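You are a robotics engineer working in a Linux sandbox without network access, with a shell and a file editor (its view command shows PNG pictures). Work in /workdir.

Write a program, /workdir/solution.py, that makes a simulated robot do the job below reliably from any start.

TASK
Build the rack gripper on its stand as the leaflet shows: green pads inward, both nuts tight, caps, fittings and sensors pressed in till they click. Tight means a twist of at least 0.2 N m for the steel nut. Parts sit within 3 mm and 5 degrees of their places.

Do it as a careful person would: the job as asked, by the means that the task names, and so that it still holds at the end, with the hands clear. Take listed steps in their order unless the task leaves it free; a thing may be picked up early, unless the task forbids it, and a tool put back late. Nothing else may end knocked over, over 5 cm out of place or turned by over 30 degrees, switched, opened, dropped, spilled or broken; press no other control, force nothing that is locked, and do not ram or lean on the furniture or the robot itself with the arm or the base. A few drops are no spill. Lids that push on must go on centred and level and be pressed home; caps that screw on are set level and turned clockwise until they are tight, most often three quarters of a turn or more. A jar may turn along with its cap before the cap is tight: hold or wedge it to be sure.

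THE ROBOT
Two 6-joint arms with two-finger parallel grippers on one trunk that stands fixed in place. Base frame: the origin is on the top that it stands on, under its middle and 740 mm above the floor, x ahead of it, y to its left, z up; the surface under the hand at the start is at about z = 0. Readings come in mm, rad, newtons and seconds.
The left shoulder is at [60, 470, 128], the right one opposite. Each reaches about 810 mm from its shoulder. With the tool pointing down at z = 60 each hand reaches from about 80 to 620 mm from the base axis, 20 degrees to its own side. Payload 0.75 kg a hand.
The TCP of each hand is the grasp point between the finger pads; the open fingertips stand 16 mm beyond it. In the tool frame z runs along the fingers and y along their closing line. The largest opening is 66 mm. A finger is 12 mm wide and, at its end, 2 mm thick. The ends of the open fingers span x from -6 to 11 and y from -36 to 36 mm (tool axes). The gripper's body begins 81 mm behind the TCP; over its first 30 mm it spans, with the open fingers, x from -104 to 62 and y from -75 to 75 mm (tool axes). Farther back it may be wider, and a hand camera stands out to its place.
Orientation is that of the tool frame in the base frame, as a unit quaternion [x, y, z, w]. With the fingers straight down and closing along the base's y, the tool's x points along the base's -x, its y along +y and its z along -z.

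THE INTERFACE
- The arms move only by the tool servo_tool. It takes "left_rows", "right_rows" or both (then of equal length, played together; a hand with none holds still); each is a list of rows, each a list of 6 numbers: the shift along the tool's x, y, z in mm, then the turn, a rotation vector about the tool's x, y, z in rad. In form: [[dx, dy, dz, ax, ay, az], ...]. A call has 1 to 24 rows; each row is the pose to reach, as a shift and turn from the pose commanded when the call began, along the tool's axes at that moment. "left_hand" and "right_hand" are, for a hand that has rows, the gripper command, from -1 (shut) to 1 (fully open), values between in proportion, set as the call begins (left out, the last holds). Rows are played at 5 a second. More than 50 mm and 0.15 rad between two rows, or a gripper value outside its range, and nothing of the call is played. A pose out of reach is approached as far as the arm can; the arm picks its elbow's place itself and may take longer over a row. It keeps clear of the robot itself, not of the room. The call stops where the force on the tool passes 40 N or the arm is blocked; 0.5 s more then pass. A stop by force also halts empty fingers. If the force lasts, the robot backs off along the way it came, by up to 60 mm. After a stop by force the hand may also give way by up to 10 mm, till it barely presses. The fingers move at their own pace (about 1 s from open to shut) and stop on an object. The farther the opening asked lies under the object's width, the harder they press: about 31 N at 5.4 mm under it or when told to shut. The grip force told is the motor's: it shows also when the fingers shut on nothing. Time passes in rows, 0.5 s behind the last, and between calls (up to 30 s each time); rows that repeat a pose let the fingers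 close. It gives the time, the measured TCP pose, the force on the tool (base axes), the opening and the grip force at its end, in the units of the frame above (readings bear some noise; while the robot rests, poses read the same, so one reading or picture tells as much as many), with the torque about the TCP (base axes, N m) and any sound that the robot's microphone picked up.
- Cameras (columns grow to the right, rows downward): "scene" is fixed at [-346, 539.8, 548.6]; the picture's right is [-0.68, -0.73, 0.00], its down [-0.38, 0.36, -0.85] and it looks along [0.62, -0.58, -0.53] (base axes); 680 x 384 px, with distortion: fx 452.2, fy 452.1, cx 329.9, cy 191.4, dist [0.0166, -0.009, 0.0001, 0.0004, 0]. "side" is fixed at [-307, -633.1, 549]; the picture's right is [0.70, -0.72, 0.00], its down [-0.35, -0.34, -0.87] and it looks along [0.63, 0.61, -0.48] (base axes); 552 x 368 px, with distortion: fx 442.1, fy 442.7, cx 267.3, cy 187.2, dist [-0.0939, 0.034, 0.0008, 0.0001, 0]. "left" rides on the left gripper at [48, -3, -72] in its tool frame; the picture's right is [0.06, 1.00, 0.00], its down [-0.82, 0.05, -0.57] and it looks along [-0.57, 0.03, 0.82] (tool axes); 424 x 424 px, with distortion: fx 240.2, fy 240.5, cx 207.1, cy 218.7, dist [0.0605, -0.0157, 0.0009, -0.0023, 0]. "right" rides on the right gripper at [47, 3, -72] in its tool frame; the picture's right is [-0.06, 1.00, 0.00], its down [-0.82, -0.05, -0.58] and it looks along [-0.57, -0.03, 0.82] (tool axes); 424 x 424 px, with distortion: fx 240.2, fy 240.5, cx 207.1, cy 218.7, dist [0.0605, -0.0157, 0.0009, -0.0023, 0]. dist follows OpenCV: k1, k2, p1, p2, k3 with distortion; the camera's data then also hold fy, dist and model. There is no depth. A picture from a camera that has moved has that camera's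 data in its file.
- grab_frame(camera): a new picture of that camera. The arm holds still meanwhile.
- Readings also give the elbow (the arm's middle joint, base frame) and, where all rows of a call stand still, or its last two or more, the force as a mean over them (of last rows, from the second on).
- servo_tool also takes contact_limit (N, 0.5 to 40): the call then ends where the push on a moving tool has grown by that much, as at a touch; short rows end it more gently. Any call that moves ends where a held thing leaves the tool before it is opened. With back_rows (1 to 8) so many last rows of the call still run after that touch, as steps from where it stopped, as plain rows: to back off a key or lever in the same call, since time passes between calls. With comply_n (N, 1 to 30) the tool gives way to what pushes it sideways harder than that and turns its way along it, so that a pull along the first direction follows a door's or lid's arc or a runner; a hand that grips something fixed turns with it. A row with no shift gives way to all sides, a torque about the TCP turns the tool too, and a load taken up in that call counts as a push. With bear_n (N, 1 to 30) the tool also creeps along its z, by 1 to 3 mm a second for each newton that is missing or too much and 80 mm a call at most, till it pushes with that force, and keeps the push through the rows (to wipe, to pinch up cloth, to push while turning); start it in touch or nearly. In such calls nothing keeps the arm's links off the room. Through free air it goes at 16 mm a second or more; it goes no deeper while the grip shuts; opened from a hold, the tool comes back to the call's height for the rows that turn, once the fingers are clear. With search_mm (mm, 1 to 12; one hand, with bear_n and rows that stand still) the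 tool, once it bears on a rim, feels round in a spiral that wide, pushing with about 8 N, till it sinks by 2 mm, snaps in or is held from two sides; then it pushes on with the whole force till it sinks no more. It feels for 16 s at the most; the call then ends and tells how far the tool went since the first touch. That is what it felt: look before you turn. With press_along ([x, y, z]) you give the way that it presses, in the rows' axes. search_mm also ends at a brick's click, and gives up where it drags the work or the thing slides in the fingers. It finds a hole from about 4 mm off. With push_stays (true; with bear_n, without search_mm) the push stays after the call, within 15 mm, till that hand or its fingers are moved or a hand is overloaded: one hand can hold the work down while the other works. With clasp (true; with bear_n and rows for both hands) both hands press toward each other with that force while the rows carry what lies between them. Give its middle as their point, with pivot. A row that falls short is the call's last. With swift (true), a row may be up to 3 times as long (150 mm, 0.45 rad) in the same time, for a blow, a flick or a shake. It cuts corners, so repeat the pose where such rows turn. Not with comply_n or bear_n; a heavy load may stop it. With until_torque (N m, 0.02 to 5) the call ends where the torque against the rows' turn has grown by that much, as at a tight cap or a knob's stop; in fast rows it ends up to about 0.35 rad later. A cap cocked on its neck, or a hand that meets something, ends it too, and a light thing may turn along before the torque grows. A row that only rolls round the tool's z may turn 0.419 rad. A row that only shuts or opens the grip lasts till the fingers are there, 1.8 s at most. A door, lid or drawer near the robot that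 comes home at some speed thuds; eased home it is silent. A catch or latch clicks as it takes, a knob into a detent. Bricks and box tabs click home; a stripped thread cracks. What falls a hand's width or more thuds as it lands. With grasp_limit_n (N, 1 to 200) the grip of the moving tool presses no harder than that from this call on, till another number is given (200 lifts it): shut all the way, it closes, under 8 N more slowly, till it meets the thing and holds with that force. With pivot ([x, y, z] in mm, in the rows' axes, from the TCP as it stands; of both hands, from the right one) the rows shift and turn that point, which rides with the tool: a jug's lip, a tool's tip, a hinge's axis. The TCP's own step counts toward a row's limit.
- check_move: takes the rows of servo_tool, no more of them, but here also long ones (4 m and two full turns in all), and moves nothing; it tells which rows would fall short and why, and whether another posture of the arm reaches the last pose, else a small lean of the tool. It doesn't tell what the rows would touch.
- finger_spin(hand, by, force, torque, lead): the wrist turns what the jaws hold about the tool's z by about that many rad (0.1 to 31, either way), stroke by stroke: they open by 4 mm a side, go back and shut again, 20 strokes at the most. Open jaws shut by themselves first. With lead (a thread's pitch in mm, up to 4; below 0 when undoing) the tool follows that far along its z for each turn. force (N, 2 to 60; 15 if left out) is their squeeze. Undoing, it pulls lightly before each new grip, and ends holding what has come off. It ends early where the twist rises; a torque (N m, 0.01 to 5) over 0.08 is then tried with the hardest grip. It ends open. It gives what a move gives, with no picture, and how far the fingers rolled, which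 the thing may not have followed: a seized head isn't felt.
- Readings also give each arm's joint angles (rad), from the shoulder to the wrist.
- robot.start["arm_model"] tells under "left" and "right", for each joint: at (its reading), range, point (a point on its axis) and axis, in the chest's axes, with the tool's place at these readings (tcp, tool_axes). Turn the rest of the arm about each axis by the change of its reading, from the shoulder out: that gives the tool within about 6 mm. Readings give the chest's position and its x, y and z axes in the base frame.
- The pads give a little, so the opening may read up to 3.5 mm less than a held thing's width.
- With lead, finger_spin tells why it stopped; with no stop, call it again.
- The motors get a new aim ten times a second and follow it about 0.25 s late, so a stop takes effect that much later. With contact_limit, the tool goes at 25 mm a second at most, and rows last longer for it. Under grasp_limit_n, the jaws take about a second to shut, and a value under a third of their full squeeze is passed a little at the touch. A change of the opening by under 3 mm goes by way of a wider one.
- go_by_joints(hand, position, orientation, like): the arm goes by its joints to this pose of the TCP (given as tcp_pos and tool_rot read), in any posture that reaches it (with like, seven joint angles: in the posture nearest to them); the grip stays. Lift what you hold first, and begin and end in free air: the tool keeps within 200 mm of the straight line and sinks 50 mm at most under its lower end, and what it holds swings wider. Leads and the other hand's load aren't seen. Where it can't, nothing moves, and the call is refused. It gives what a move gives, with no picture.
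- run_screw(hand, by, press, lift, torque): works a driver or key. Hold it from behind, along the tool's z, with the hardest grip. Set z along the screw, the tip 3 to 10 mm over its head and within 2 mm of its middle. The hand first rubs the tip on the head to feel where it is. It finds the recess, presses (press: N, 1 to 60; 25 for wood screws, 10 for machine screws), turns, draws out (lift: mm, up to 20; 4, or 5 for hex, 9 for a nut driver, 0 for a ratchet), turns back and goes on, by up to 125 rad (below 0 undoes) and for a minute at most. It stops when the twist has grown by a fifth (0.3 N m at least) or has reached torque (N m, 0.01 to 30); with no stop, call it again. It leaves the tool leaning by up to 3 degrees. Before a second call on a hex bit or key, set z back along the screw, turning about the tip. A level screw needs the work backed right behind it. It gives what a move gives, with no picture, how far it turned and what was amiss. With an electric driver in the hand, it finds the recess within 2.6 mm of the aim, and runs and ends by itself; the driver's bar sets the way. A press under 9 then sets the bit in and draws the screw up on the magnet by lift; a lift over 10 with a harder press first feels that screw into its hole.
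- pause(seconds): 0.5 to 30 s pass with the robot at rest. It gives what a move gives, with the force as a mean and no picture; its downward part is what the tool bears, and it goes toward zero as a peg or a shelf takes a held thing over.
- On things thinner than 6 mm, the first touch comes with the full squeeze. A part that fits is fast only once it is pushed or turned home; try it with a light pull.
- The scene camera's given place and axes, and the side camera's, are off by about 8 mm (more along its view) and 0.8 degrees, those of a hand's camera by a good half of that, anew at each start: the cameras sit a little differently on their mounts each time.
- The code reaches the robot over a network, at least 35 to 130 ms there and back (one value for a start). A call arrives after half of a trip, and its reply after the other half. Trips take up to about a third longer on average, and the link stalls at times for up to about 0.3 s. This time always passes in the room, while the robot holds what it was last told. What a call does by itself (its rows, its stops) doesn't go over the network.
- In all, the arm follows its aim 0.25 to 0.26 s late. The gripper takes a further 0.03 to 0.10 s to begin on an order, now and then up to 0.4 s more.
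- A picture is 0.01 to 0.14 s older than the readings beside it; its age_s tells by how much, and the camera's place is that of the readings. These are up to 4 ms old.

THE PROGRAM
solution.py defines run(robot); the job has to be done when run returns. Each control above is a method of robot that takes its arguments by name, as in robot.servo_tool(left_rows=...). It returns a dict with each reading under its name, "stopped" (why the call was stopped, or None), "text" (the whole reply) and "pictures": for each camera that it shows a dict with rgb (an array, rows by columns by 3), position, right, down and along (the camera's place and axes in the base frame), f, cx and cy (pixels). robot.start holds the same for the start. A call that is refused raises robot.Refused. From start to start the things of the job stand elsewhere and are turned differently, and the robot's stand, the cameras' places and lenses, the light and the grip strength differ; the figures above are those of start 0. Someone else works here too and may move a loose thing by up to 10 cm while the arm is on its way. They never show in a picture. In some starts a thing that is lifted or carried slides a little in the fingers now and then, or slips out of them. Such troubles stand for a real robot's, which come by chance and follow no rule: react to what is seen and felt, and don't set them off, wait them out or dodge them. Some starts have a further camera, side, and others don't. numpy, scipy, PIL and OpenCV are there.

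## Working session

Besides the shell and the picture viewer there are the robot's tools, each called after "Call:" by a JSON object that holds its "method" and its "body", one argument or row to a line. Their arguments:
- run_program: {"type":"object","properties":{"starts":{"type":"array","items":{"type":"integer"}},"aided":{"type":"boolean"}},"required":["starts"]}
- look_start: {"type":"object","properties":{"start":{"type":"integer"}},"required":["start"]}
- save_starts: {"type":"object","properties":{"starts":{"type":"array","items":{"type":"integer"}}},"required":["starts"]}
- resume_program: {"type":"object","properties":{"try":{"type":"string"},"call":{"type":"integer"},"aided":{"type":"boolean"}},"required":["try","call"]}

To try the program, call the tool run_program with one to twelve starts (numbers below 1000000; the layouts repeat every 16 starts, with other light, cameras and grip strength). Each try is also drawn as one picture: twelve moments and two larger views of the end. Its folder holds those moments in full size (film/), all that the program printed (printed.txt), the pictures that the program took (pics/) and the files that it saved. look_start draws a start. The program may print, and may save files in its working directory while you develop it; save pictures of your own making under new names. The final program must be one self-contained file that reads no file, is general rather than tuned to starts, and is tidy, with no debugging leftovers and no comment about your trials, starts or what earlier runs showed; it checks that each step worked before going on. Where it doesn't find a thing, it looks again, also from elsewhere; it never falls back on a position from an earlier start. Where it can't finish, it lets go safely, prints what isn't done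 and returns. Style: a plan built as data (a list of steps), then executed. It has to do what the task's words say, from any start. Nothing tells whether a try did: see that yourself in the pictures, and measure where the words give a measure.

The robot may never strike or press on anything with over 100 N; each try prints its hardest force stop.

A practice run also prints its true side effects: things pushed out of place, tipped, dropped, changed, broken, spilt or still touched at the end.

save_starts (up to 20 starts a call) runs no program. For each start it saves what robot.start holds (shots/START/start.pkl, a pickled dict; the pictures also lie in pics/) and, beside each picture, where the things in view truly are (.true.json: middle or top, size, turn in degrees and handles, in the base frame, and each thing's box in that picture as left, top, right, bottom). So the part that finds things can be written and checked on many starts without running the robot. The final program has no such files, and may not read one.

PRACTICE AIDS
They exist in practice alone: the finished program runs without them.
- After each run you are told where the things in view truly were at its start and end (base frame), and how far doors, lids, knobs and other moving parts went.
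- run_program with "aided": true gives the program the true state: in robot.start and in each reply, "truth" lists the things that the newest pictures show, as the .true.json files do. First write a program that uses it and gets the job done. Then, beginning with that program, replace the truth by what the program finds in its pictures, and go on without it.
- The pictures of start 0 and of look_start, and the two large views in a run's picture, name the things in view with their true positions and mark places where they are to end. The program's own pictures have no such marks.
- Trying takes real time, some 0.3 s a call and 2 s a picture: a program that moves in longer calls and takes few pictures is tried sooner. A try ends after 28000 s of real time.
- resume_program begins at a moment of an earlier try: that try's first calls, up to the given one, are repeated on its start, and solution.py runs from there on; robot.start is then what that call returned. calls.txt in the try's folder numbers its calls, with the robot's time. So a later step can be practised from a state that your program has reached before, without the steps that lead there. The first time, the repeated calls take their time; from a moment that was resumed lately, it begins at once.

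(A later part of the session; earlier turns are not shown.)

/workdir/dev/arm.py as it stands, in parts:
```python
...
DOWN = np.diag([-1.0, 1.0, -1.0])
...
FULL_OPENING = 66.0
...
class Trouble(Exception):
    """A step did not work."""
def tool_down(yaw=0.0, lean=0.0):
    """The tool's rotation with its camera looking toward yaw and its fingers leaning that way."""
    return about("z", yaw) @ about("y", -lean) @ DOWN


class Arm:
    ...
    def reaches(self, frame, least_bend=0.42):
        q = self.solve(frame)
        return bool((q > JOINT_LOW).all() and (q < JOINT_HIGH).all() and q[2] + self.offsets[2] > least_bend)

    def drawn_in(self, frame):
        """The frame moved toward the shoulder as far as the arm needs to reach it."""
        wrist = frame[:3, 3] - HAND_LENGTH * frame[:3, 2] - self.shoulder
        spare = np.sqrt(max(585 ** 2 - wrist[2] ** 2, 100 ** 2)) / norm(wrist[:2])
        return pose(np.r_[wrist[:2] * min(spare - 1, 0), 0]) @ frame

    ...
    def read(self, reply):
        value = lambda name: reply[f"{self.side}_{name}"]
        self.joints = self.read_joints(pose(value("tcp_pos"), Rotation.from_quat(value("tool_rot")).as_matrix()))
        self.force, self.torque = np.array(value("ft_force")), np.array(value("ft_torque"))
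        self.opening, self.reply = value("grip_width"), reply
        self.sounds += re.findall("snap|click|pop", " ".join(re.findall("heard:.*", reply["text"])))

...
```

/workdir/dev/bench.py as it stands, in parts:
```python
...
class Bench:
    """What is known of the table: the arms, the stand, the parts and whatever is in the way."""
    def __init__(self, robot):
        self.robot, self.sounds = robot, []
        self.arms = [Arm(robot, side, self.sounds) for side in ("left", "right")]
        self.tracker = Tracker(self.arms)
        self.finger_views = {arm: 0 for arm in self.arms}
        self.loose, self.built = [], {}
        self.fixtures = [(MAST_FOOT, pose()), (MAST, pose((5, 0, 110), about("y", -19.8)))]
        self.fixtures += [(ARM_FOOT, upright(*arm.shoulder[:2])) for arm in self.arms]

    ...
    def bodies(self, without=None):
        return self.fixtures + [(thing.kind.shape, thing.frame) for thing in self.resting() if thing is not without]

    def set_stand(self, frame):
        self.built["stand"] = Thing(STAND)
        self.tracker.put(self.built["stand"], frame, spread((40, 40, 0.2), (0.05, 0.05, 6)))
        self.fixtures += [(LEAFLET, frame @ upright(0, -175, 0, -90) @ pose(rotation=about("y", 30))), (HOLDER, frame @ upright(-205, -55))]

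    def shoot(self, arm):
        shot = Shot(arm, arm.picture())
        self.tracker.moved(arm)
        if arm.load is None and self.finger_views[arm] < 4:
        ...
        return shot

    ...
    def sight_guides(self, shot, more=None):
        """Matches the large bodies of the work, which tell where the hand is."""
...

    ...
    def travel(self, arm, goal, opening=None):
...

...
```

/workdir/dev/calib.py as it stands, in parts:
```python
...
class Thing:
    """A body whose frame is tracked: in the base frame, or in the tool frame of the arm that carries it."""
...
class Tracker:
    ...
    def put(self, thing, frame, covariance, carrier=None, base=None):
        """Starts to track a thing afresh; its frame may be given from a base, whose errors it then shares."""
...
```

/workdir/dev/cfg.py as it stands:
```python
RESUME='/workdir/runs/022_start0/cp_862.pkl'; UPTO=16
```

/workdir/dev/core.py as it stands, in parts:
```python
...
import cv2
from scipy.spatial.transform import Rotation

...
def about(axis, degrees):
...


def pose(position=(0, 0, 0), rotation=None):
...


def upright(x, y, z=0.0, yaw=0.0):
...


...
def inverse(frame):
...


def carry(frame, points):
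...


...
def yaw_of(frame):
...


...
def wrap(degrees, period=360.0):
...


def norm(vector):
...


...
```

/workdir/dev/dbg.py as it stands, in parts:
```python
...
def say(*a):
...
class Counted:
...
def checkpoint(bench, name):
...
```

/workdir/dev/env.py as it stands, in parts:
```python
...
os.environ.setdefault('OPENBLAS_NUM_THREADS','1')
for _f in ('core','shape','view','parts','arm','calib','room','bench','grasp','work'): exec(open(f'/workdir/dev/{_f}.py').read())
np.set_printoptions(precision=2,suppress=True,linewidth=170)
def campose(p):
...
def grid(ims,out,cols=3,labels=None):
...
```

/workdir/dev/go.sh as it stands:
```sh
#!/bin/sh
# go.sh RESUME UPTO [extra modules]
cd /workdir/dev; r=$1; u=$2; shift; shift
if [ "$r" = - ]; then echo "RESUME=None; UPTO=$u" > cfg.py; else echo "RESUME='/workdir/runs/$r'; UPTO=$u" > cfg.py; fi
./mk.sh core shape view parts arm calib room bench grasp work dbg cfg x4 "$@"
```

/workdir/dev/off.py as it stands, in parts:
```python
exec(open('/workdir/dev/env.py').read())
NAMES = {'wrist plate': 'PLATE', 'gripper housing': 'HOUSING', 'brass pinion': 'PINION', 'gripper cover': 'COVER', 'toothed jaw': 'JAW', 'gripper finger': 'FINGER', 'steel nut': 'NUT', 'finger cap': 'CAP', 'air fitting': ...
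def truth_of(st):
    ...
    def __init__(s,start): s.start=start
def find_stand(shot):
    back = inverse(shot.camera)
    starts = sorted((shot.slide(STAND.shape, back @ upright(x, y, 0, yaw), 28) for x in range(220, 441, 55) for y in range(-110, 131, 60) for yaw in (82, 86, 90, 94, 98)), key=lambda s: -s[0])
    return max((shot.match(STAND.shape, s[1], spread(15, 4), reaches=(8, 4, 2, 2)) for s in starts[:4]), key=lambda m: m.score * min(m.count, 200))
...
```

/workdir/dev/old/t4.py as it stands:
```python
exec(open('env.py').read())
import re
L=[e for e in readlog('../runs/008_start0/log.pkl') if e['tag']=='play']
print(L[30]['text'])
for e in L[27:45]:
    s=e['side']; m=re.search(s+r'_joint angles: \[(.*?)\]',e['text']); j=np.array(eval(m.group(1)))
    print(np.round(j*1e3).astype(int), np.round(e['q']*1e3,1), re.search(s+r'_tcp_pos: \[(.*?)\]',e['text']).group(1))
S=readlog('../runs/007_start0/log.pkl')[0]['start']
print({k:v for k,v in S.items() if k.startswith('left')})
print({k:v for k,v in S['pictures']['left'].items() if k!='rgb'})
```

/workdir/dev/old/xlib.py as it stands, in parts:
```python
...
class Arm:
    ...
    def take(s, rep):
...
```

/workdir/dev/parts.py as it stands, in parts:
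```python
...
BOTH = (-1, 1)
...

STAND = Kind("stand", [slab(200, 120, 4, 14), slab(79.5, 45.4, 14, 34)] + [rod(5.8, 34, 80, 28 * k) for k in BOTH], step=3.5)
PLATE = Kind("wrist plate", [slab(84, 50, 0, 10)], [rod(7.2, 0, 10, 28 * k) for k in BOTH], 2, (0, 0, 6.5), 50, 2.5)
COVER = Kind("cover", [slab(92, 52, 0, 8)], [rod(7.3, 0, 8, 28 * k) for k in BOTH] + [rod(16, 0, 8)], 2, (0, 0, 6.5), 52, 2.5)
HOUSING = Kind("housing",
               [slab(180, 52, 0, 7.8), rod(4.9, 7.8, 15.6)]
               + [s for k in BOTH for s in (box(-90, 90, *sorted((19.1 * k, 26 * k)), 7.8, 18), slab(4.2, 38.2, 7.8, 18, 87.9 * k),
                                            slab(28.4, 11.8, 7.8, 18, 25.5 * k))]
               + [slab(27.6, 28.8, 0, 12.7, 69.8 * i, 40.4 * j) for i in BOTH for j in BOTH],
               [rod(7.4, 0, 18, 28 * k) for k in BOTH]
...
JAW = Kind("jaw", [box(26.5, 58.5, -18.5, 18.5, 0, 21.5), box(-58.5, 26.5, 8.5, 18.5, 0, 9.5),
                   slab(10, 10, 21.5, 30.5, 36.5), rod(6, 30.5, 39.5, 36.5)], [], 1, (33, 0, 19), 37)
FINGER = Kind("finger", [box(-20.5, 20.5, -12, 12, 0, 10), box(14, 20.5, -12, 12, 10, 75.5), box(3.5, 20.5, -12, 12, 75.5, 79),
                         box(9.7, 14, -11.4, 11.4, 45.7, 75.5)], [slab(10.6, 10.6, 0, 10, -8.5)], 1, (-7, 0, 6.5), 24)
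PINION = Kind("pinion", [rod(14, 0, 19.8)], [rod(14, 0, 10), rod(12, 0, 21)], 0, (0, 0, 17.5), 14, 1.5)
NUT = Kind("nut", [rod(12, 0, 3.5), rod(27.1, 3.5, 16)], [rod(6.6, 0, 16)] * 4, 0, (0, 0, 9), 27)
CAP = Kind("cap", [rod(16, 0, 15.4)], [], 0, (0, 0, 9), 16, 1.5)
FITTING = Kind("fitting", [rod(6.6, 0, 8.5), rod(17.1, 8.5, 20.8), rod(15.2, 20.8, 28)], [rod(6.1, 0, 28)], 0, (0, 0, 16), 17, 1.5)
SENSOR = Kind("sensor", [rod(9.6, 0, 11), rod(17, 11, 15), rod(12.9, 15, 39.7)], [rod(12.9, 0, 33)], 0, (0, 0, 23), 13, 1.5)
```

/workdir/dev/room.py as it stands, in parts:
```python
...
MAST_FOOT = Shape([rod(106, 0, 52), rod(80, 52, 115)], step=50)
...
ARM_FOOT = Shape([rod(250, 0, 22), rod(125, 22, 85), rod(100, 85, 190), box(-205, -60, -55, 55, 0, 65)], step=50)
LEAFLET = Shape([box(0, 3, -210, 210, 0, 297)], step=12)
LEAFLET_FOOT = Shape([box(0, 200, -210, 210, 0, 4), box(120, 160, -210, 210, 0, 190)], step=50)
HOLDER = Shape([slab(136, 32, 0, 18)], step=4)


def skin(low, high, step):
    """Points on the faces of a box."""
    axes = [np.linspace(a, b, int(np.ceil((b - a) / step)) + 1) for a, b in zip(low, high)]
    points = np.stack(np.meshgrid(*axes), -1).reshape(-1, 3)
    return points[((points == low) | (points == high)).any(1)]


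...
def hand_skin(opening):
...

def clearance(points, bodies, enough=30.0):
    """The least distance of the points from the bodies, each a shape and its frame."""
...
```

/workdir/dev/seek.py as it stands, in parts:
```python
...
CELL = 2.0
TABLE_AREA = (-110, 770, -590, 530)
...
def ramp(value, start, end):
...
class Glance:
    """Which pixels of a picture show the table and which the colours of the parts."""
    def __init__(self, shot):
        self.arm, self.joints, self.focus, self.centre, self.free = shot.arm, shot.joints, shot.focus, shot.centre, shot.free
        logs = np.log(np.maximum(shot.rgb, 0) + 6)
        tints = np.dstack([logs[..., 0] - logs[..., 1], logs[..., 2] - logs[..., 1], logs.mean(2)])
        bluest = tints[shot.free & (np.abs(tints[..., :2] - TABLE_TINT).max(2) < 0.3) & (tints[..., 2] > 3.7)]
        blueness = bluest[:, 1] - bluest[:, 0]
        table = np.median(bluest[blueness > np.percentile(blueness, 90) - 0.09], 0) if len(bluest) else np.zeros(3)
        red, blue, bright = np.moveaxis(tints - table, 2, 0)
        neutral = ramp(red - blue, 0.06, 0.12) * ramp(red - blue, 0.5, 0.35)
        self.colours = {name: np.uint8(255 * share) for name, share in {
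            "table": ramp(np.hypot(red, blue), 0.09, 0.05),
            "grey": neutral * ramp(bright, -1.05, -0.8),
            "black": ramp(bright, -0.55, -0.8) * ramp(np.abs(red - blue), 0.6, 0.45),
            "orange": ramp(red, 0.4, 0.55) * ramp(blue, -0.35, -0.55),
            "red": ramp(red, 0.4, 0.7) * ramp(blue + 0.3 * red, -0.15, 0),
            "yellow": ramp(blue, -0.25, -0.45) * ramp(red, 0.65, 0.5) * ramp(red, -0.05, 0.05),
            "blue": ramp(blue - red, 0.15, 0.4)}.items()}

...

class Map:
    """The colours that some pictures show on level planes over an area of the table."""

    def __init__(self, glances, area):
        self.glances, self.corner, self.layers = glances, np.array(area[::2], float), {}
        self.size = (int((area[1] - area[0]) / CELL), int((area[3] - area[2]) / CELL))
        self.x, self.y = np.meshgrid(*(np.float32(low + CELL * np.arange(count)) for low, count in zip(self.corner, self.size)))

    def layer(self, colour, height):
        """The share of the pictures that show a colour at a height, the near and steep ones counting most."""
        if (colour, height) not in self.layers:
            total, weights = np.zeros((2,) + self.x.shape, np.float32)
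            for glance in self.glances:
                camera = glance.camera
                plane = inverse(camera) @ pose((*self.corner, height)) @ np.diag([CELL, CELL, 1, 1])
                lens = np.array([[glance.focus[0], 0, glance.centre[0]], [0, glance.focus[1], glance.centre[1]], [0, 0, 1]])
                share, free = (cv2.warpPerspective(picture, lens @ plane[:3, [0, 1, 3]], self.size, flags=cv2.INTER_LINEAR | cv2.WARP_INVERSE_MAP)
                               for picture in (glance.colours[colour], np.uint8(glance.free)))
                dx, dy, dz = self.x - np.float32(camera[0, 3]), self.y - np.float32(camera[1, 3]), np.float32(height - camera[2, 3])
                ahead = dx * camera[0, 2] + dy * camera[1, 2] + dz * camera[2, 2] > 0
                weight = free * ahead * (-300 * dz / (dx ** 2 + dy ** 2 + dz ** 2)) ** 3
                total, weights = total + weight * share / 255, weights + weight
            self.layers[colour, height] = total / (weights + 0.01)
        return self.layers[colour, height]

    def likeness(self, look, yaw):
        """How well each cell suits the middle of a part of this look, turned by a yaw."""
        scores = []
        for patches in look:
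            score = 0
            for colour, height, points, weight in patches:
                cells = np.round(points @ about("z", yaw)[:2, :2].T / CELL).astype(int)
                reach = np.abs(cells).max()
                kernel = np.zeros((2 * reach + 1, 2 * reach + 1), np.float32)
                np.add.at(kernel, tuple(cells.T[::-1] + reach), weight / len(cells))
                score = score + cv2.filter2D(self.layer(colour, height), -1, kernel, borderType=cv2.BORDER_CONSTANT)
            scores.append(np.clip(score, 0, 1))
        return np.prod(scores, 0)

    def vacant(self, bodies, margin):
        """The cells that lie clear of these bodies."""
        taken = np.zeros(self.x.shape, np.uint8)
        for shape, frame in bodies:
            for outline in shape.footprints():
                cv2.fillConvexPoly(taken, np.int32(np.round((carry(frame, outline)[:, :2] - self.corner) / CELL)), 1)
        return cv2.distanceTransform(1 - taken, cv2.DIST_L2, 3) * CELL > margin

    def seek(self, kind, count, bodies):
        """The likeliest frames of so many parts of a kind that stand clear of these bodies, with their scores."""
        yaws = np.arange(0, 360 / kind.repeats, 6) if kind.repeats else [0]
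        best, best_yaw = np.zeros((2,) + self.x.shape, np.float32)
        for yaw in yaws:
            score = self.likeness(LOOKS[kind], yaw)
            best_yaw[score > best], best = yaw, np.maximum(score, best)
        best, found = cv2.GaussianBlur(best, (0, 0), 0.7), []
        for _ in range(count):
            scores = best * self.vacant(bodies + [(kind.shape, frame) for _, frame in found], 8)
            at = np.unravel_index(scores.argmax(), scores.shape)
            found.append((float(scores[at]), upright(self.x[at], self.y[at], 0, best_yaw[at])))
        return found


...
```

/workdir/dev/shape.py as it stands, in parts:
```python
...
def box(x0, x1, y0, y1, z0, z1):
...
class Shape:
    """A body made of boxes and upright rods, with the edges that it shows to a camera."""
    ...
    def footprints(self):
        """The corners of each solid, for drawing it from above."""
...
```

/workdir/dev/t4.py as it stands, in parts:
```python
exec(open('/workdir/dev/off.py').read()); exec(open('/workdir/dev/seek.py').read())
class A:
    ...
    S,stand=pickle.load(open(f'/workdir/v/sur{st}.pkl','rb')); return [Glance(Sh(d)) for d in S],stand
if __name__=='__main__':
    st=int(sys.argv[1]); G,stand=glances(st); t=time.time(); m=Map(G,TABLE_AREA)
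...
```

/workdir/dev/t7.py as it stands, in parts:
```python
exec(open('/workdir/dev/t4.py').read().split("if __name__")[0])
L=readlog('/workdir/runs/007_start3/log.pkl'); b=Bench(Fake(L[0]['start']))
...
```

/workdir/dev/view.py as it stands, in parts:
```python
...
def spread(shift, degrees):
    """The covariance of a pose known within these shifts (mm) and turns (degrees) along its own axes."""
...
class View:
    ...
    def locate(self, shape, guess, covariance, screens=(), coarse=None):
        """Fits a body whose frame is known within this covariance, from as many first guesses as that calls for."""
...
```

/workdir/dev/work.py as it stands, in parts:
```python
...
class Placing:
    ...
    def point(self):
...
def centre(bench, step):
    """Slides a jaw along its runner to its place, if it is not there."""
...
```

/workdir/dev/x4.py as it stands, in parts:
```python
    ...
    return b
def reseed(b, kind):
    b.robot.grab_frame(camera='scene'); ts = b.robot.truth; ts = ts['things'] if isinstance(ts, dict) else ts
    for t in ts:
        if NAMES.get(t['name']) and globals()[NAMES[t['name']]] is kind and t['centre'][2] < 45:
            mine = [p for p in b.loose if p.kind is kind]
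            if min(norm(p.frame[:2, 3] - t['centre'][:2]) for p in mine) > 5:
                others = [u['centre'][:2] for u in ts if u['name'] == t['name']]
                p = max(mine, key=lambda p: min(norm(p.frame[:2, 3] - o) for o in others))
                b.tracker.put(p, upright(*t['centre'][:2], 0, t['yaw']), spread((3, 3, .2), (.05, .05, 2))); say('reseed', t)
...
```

View /workdir/v/o.png

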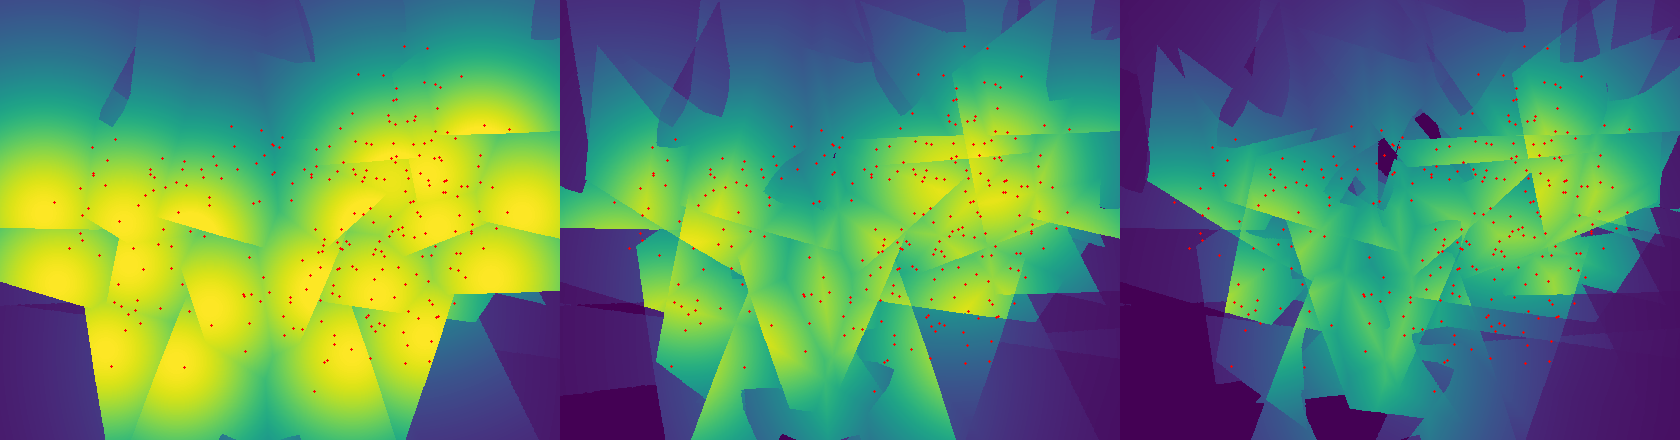

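```bash
cd /workdir/dev; python3 - <<'E'
s=open('seek.py').read()
head=s[:s.index('class Map:')]
body='''class Map:
    """The colours that some pictures show on level planes over the table."""

    def __init__(self, glances):
        self.glances, self.corner, self.layers = glances, np.array(TABLE_AREA[::2], float), {}
        self.size = (int((TABLE_AREA[1] - TABLE_AREA[0]) / CELL), int((TABLE_AREA[3] - TABLE_AREA[2]) / CELL))
        self.x, self.y = np.meshgrid(*(np.float32(low + CELL * np.arange(count)) for low, count in zip(self.corner, self.size)))

    def layer(self, colour, height):
        """The share of the pictures that show a colour at a height, the near and steep ones counting most."""
        if (colour, height) not in self.layers:
            total, weights = np.zeros((2,) + self.x.shape, np.float32)
            for glance in self.glances:
                camera = np.float32(glance.camera)
                plane = inverse(camera) @ pose((*self.corner, height)) @ np.diag([CELL, CELL, 1, 1])
                lens = np.array([[glance.focus[0], 0, glance.centre[0]], [0, glance.focus[1], glance.centre[1]], [0, 0, 1]])
                share, free = (cv2.warpPerspective(picture, lens @ plane[:3, [0, 1, 3]], self.size, flags=cv2.INTER_LINEAR | cv2.WARP_INVERSE_MAP)
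                               for picture in (glance.colours[colour], np.uint8(glance.free)))
                dx, dy, dz = self.x - camera[0, 3], self.y - camera[1, 3], height - camera[2, 3]
                ahead = dx * camera[0, 2] + dy * camera[1, 2] + dz * camera[2, 2] > 0
                weight = free * ahead * (300 * dz / (dx ** 2 + dy ** 2 + dz ** 2 + 100 ** 2)) ** 2
                total, weights = total + weight * share / 255, weights + weight
            self.layers[colour, height] = total / (weights + 0.02)
        return self.layers[colour, height]

    def vacant(self, bodies, margin):
        """The cells that lie clear of these bodies."""
        taken = np.zeros(self.x.shape, np.uint8)
        for shape, frame in bodies:
            for outline in shape.footprints():
                cv2.fillConvexPoly(taken, np.int32(np.round((carry(frame, outline)[:, :2] - self.corner) / CELL)), 1)
        return cv2.distanceTransform(1 - taken, cv2.DIST_L2, 3) * CELL > margin

    def likeness(self, kind, cells, yaw):
        """How well a part suits the pictures if it is gripped over these cells and turned by a yaw."""
        result = 1.0
        for patches in LOOKS[kind]:
            score = 0
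            for colour, height, points, weight in patches:
                steps = np.round((points - kind.pinch[:2]) @ about("z", yaw)[:2, :2].T / CELL).astype(int) @ (1, self.size[0])
                score = score + weight * self.layer(colour, height).take(cells[:, None] + steps, mode="clip").mean(1)
            result = result * np.minimum(score, 1)
        return result

    def seek(self, kind, bodies):
        """The frames at which a part of a kind may stand clear of these bodies, each with its score, the best first."""
        colour, height, _, _ = LOOKS[kind][0][0]
        wanted = self.vacant(bodies, 6) & (cv2.blur(self.layer(colour, height), (9, 9)) > 0.15)
        wanted &= cv2.blur(self.layer("table", height), (int(kind.shape.high[1]) + 15,) * 2) > 0.2
        if kind.repeats:
            wanted[1::2] = wanted[:, 1::2] = False
        cells, yaws = np.flatnonzero(wanted), np.arange(0, 360 / kind.repeats, 6) if kind.repeats else [0]
        scores = np.array([self.likeness(kind, cells, yaw) for yaw in yaws])
        best, places, found = scores.max(0), np.c_[self.x.take(cells), self.y.take(cells)], []
        while len(found) < 4 and best.max(initial=0) > 0.2:
            at = best.argmax()
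            frame = upright(*places[at], 0, yaws[scores[:, at].argmax()]) @ pose(-kind.pinch * (1, 1, 0))
            found.append((float(best[at]), frame))
            best[kind.shape.gap(carry(inverse(frame), np.c_[places, np.full(len(places), 2)])) < 12] = 0
        return found

    def clutter(self, bodies):
        """Whatever else stands on the table beyond the robot's own place: the room through which no picture shows the table."""
        filled, levels = self.vacant(bodies, 22) & (self.x > 150), []
        for height in range(0, 150, 10):
            filled = filled & (self.layer("other", height) > 0.85)
            filled = cv2.morphologyEx(np.uint8(filled), cv2.MORPH_OPEN, np.ones((5, 5), np.uint8)) > 0
            levels.append(filled[::3, ::3].T)
            del self.layers["other", height]
        return Hull(np.dstack(levels), (*self.corner, 0), (3 * CELL, 3 * CELL, 10))


def thinned(points, count):
    return points[np.random.default_rng(0).permutation(len(points))[:count]]


def look_of(kind, colour, marks=()):
    """A part's top faces in its colour, the table around it and its coloured marks, as patches that all have to be seen."""
    shape = kind.shape
    points = np.mgrid[shape.low[0] - 14:shape.high[0] + 14, shape.low[1] - 14:shape.high[1] + 14].reshape(2, -1).T
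    levels = np.unique(np.r_[shape.boxes[:, 5], shape.rods[:, 4]])
    gaps = np.array([shape.gap(np.c_[points, np.full(len(points), level - 0.01)]) for level in levels])
    tops, away = np.max((gaps == 0) * levels[:, None], 0), gaps.min(0)
    levels = [level for level in levels if (tops == level).sum() > 0.12 * (tops > 0).sum()] if kind.repeats else levels[-1:]
    return [[(colour, round(level), thinned(points[tops == level], 80), 1 / len(levels)) for level in levels],
            [("table", round(levels[0]), thinned(points[(away > 3) & (away < 11)], 120), 1.1)]] + [marks] * bool(marks)


def disc(x, y, radius):
    points = np.mgrid[-radius:radius + 1, -radius:radius + 1].reshape(2, -1).T
    return thinned(points[np.linalg.norm(points, axis=1) <= radius], 50) + (x, y)


LOOKS = {STAND: look_of(STAND, "plain"),
         HOUSING: look_of(HOUSING, "grey", [("yellow", 13, disc(70 * k, 42, 12), 2.5) for k in BOTH]),
         PLATE: look_of(PLATE, "orange"), COVER: look_of(COVER, "black"),
         SENSOR: look_of(SENSOR, "yellow"), PINION: look_of(PINION, "yellow"),
         CAP: look_of(CAP, "red"), FITTING: look_of(FITTING, "blue"),
         JAW: look_of(JAW, "plain"), NUT: look_of(NUT, "grey"), FINGER: look_of(FINGER, "grey")}
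'''
head=head.replace('''            "grey": neutral * ramp(bright, -1.05, -0.8),
''','''            "other": ramp(np.hypot(red, blue), 0.05, 0.09),
            "plain": neutral,
            "grey": neutral * ramp(bright, -1.05, -0.8),
''')
open('seek.py','w').write(head+body)
s=open('room.py').read()
s=s.replace('''def skin(low''','''class Hull:
    """A body given by the filled cells of a grid."""

    def __init__(self, filled, corner, cell):
        self.corner, self.cell = np.array(corner, float), np.array(cell, float)
        self.low, self.high = self.corner, self.corner + self.cell * filled.shape
        self.gaps = np.float32(distance_transform_edt(~filled, cell)) if filled.any() else np.full(filled.shape, np.inf)

    def gap(self, points):
        cells = np.round((points - self.corner) / self.cell)
        within = cells.clip(0, np.array(self.gaps.shape) - 1)
        return self.gaps[tuple(within.astype(int).T)] + np.linalg.norm((cells - within) * self.cell, axis=1)


def skin(low''')
s=s.replace('''LEAFLET_FOOT = Shape([box(0, 200, -210, 210, 0, 4), box(120, 160, -210, 210, 0, 190)], step=50)
''','')
open('room.py','w').write(s)
s=open('core.py').read()
s=s.replace("from scipy.spatial","from scipy.ndimage import distance_transform_edt\nfrom scipy.spatial")
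open('core.py','w').write(s)
s=open('parts.py').read()
s=s.replace("for k in BOTH], step=3.5)","for k in BOTH], [], 2, step=3.5)")
open('parts.py','w').write(s)
E
cat > survey.py <<'E'


# ---------------------------------------------------------------- surveying the table

KIT = {HOUSING: 1, PLATE: 1, COVER: 1, SENSOR: 2, PINION: 1, CAP: 2, FITTING: 2, JAW: 2, NUT: 2, FINGER: 2}
LOOKOUT_HEIGHT = 280
LOOKOUTS = {"left": ((240, 80, -10, 0), (400, 150, -20, 10), (370, 260, -35, 0), (390, 440, -5, 0), (250, 400, -20, 0),
                     (300, 290, -175, -10), (230, 225, -105, 0), (110, 160, -135, 0), (90, 270, -85, 0), (170, 70, -60, 0)),
            "right": ((210, -70, 70, 0), (390, -150, 30, 10), (460, -260, 10, 15), (505, -430, 5, 15), (385, -525, -10, 0),
                      (425, -370, -75, 0), (360, -330, 25, 0), (370, -250, 185, -10), (225, -230, -5, 0), (260, -450, 5, 0),
                      (220, -320, 180, -10), (110, -280, 75, 0), (110, -160, 135, 0))}
FOUND = spread((5, 5, 0.2), (0.05, 0.05, 5))


def look_from(bench, arm, frame):
    """Takes a picture from a tool frame, calibrates the arm by the work if it shows, and keeps its colours."""
    bench.travel(arm, frame, FULL_OPENING)
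    shot = bench.shoot(arm)
    bench.sight_guides(shot)
    return Glance(shot)


def look_at(bench, arm, point, height, turns):
    """Takes pictures of a point on the table from some sides, given as turns off the arm's own direction."""
    ahead = np.degrees(np.arctan2(*(point[:2] - arm.shoulder[:2])[::-1]))
    glances = []
    for off in turns:
        frame = arm.drawn_in(upright(*point[:2], height, ahead + off) @ pose((-0.1 * height, 0, 0), DOWN))
        if arm.reaches(frame, 0.3) and clearance(carry(frame, hand_skin(FULL_OPENING)), bench.bodies(), 30) == 30:
            glances.append(look_from(bench, arm, frame))
    return glances


def lookouts(arm):
    return [pose((x, y, LOOKOUT_HEIGHT), tool_down(yaw, lean)) for x, y, yaw, lean in LOOKOUTS[arm.side]]


def find_stand(bench):
    """Looks around until the stand shows, then calibrates both arms by it."""
    for arm in bench.arms:
        for frame in lookouts(arm):
            bench.travel(arm, frame, FULL_OPENING)
            shot = bench.shoot(arm)
            for _, place in Map([Glance(shot)]).seek(STAND, [])[:1]:
                match = shot.locate(STAND.shape, inverse(shot.camera) @ place, spread(12, 3))
                place = shot.camera @ match.frame
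                say('stand', match.score, match.count, place[:3, 3], yaw_of(place))
                if match.score > 0.45 and match.count > 300:
                    bench.set_stand(upright(*place[:2, 3], 0, 90 + wrap(yaw_of(place) - 90, 180)))
                    return bench.sight_guides(shot)
    raise Trouble("the stand was not found")


def survey(bench):
    """Looks over the whole table with both hands and finds all loose parts afresh."""
    glances = []
    for arm in bench.arms:
        glances += look_at(bench, arm, bench.built["stand"].frame[:3, 3], 260, (50 * np.sign(arm.shoulder[1]), -70 * np.sign(arm.shoulder[1])))
        glances += look_at(bench, arm, bench.built["stand"].frame[:3, 3], 200, (-130, 0, 130))
        glances += [look_from(bench, arm, frame) for frame in lookouts(arm)]
    bench.glances = glances
    chart, bench.loose = Map(glances), []
    for kind, count in KIT.items():
        for score, frame in chart.seek(kind, bench.bodies())[:count - sum(thing.kind is kind for thing in bench.built.values())]:
            say('found', kind.name, round(score, 2), frame[:2, 3], yaw_of(frame))
            bench.loose.append(Thing(kind))
            bench.tracker.put(bench.loose[-1], frame, FOUND)
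    bench.clutter = chart.clutter(bench.bodies())
E
python3 - <<'E'
s=open('/workdir/dev/bench.py').read()
s=s.replace('''        self.loose, self.built = [], {}
''','''        self.loose, self.built, self.clutter = [], {}, None
''')
s=s.replace('''(LEAFLET, frame @ upright(0, -175, 0, -90) @ pose(rotation=about("y", 30))), (HOLDER''','''(LEAFLET, frame @ upright(0, -175, 0, -90) @ pose(rotation=about("y", 30))), (HOLDER''')
open('/workdir/dev/bench.py','w').write(s)
s=open('/workdir/dev/env.py').read()
s=s.replace("'room','bench','grasp','work')","'room','bench','seek','survey','grasp','work')").replace("np.set_print","say=print\nnp.set_print")
open('/workdir/dev/env.py','w').write(s)
E
sed -i 's/room bench grasp/room bench seek survey grasp/' go.sh
sed -i "s/; exec(open('\/workdir\/dev\/seek.py').read())//" t4.py
cat > x6.py <<'E'
def run(robot):
    robot = Counted(robot); b = Bench(robot)
    find_stand(b); survey(b); checkpoint(b, 'survey')
    print(len(b.loose), robot.last['time'])
E
python3 - <<'E'
s=open('/workdir/dev/x4.py').read()
s=s[s.index('def reseed'):]
open('/workdir/dev/x4.py','w').write(s)
s=open('/workdir/dev/off.py').read()
s=s[:s.index('def find_stand')]
open('/workdir/dev/off.py','w').write(s)
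E
cat > t5.py <<'E'
exec(open('/workdir/dev/t4.py').read().split("if __name__")[0])
def report(st,m,bodies,shift=None):
    T=truth_of(st); t=time.time(); res=[]
    for kind,n in KIT.items():
        f=m.seek(kind,bodies); bodies=bodies+[(kind.shape,fr) for _,fr in f[:n]]; res.append((kind,n,f))
    near=lambda kind,fr: min([u for u in T if globals()[NAMES[u['name']]] is kind],key=lambda u:norm(fr[:2,3]-u['centre'][:2]))
    sh=np.median([fr[:2,3]-near(k,fr)['centre'][:2] for k,n,f in res for _,fr in f[:n]],0); out=[]
    for kind,n,f in res:
        o=kind.name[:3]
        for s,fr in f[:n]:
            u=near(kind,fr); e=norm(fr[:2,3]-u['centre'][:2]-sh); dy=wrap(yaw_of(fr)-u['yaw'],360/kind.repeats) if kind.repeats else 0
            o+=f' {s*100:.0f}'+(f'[BAD {e:.0f} {dy:.0f} @{fr[0,3]:.0f},{fr[1,3]:.0f}]' if e>12 or abs(dy)>10 else '')
        out.append(o+(f'/{f[n][0]*100:.0f}' if len(f)>n else '/-' if len(f)==n else ' MISSING'))
    print(st,f'{time.time()-t:.1f}s',sh.round(),'|'.join(out),flush=True); return bodies
if __name__=='__main__':
  for st in map(int,sys.argv[1:]):
    G,stand=glances(st); m=Map(G)
    print([(round(s,2),f[:2,3]-stand[:2,3],yaw_of(f).round()) for s,f in Map(G[:1]).seek(STAND,[])[:2]])
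    report(st,m,[(MAST_FOOT,pose()),(ARM_FOOT,upright(60,470)),(ARM_FOOT,upright(60,-470)),(STAND.shape,stand),(LEAFLET,stand @ upright(0, -175, 0, -90) @ pose(rotation=about("y", 30))),(HOLDER,stand@upright(-205,-55))])
E
python3 t5.py 0 1 2 3 4 5 6 7 8 9 11
```

```text
[(0.74, array([ 4.78, 35.9 ]), np.float64(90.0)), (0.47, array([  8.78, -76.1 ]), np.float64(96.0))]
0 3.6s [-1.  3.] hou 77/30|wri 85/-|cov 91/39|sen 92 89/42|pin 78/48|cap 89 78/-|fit 92 70/-|jaw 87 86/51|nut 91 89/74|fin 87 83/53
[(0.71, array([ 2.12, 32.06]), np.float64(90.0)), (0.4, array([198.12, 156.06]), np.float64(48.0))]
1 3.9s [10.  7.] hou 81/22|wri 78/-|cov 90/44|sen 94 93/38|pin 73/29|cap 74 72/-|fit 94 93/-|jaw 86 82/46|nut 90 86/75|fin 82 80[BAD 4 13 @457,-147]/65
[(0.72, array([-17.49,   7.72]), np.float64(78.0)), (0.37, array([174.51,  15.72]), np.float64(0.0))]
2 4.1s [-2.  5.] hou 70/28|wri 71/-|cov 53/37|sen 93 91/53|pin 80/29|cap 91 83/-|fit 95 89/-|jaw 87 86/50|nut 89 87/71|fin 81 77/67
[(0.64, array([-11.28,  70.2 ]), np.float64(174.0)), (0.63, array([-23.28,  -1.8 ]), np.float64(84.0))]
3 3.5s [ 4. -1.] hou 73/20|wri 80/-|cov 91/45|sen 95 86[BAD 329 0 @90,-138]/72|pin 31[BAD 459 0 @518,10]/26|cap 77 76/-|fit 92 84/-|jaw 85 79/47|nut 89 86/65|fin 79 71[BAD 11 99 @341,-479]/52
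[(0.74, array([-0.43, 34.84]), np.float64(90.0)), (0.4, array([-16.43, 202.84]), np.float64(30.0))]
4 3.6s [1. 4.] hou 71/44|wri 76/-|cov 74/40|sen 97 95/57|pin 82/33|cap 80 74/-|fit 94 60/-|jaw 84 81/46|nut 89 87/68|fin 83 81/54
[(0.75, array([ 0.23, 34.26]), np.float64(90.0)), (0.41, array([  0.23, -77.74]), np.float64(90.0))]
5 3.8s [-6. -1.] hou 76/26|wri 86/-|cov 90/38|sen 93 91/57|pin 75/29|cap 85 81/-|fit 91 89/-|jaw 84 80/51|nut 87 73/56|fin 65 62[BAD 465 -17 @506,287]/58
[(0.62, array([ 9.71, 39.91]), np.float64(96.0)), (0.33, array([ 21.71, -76.09]), np.float64(102.0))]
6 3.9s [-6. -2.] hou 57/30|wri 84/-|cov 92/39|sen 93 86/48|pin 69/35|cap 87 80/-|fit 91 77/-|jaw 85 83/46|nut 93 90/59|fin 77 72/54
[(0.66, array([-18.28,   6.64]), np.float64(78.0)), (0.53, array([-126.28,  202.64]), np.float64(84.0))]
7 3.8s [6. 5.] hou 78/34|wri 84/-|cov 90/41|sen 94 92/38|pin 68/34|cap 85 50/-|fit 93 88/-|jaw 83 80/48|nut 92 88/77|fin 83 80/61
[(0.7, array([-1.37, 42.66]), np.float64(174.0)), (0.44, array([190.63, 130.66]), np.float64(18.0))]
8 3.6s [-2. -4.] hou 77/32|wri 82/-|cov 91/43|sen 94 85/41|pin 88/41|cap 66 55/-|fit 86 72/-|jaw 83 75/48|nut 90 87/71|fin 76 67/60
[(0.73, array([ 0.21, 33.85]), np.float64(90.0)), (0.41, array([ -3.79, -78.15]), np.float64(30.0))]
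9 4.0s [-7. -2.] hou 81/29|wri 88/-|cov 94/36|sen 93 92/35|pin 82/30|cap 83 77/-|fit 92 92/-|jaw 87 85/47|nut 94 85/71|fin 79 77/53
[(0.75, array([ 1.18, 31.53]), np.float64(90.0)), (0.48, array([  9.18, -80.47]), np.float64(96.0))]
11 4.4s [-2.  2.] hou 74/29|wri 84/-|cov 89/38|sen 91 90/49|pin 78/32|cap 91 84/-|fit 93 68/-|jaw 79 71/46|nut 90 86/62|fin 82 76/53<string>:73: RuntimeWarning: overflow encountered in multiply
```

```bash
cd /workdir/dev; python3 - <<'E'
s=open('seek.py').read()
s=s.replace("cv2.DIST_L2, 3) * CELL > margin","cv2.DIST_L2, 3) > margin / CELL")
s=s.replace("(int(kind.shape.high[1]) + 15,) * 2) > 0.2","(int(1.5 * kind.shape.high[1]) + 15,) * 2) > 0.15")
open('seek.py','w').write(s)
s=open('survey.py').read()
s=s.replace("seek(STAND, [])[:1]","seek(STAND, [])[:2]")
open('survey.py','w').write(s)
E
cat > t8.py <<'E'
exec(open('/workdir/dev/t4.py').read().split("if __name__")[0])
for st in range(12):
    G,stand=glances(st); print(st,[(round(s,2),f[:2,3]-stand[:2,3],round(yaw_of(f))) for s,f in Map(G[:1]).seek(STAND,[])[:2]])
E
python3 t8.py; ./go.sh - 0 x6
```

```text
0 [(0.96, array([ 4.78, -0.1 ]), 90), (0.42, array([220.78, 163.9 ]), 30)]
1 [(0.93, array([-1.88,  0.06]), 90), (0.41, array([222.12, 188.06]), 30)]
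2 [(0.95, array([-1.49, -0.28]), 90), (0.37, array([174.51,  15.72]), 0)]
3 [(0.71, array([-11.28,   2.2 ]), 78), (0.6, array([-91.28, 274.2 ]), 48)]
4 [(0.96, array([-0.43, -1.16]), 90), (0.41, array([223.57, 130.84]), 90)]
5 [(0.96, array([0.23, 2.26]), 90), (0.34, array([192.23,  42.26]), 0)]
6 [(0.79, array([5.71, 3.91]), 90), (0.32, array([181.71,  79.91]), 0)]
7 [(0.69, array([-14.28,   6.64]), 78), (0.53, array([-126.28,  202.64]), 84)]
8 [(0.7, array([-1.37, 42.66]), 174), (0.45, array([-17.37, -29.34]), 24)]
9 [(0.92, array([0.21, 1.85]), 90), (0.35, array([188.21,  45.85]), 96)]
10 [(0.85, array([123.16,  20.62]), 96), (0.35, array([303.16, 112.62]), 0)]
11 [(0.96, array([ 1.18, -4.47]), 90), (0.39, array([193.18, 127.53]), 48)]
1593 /workdir/solution.py
```

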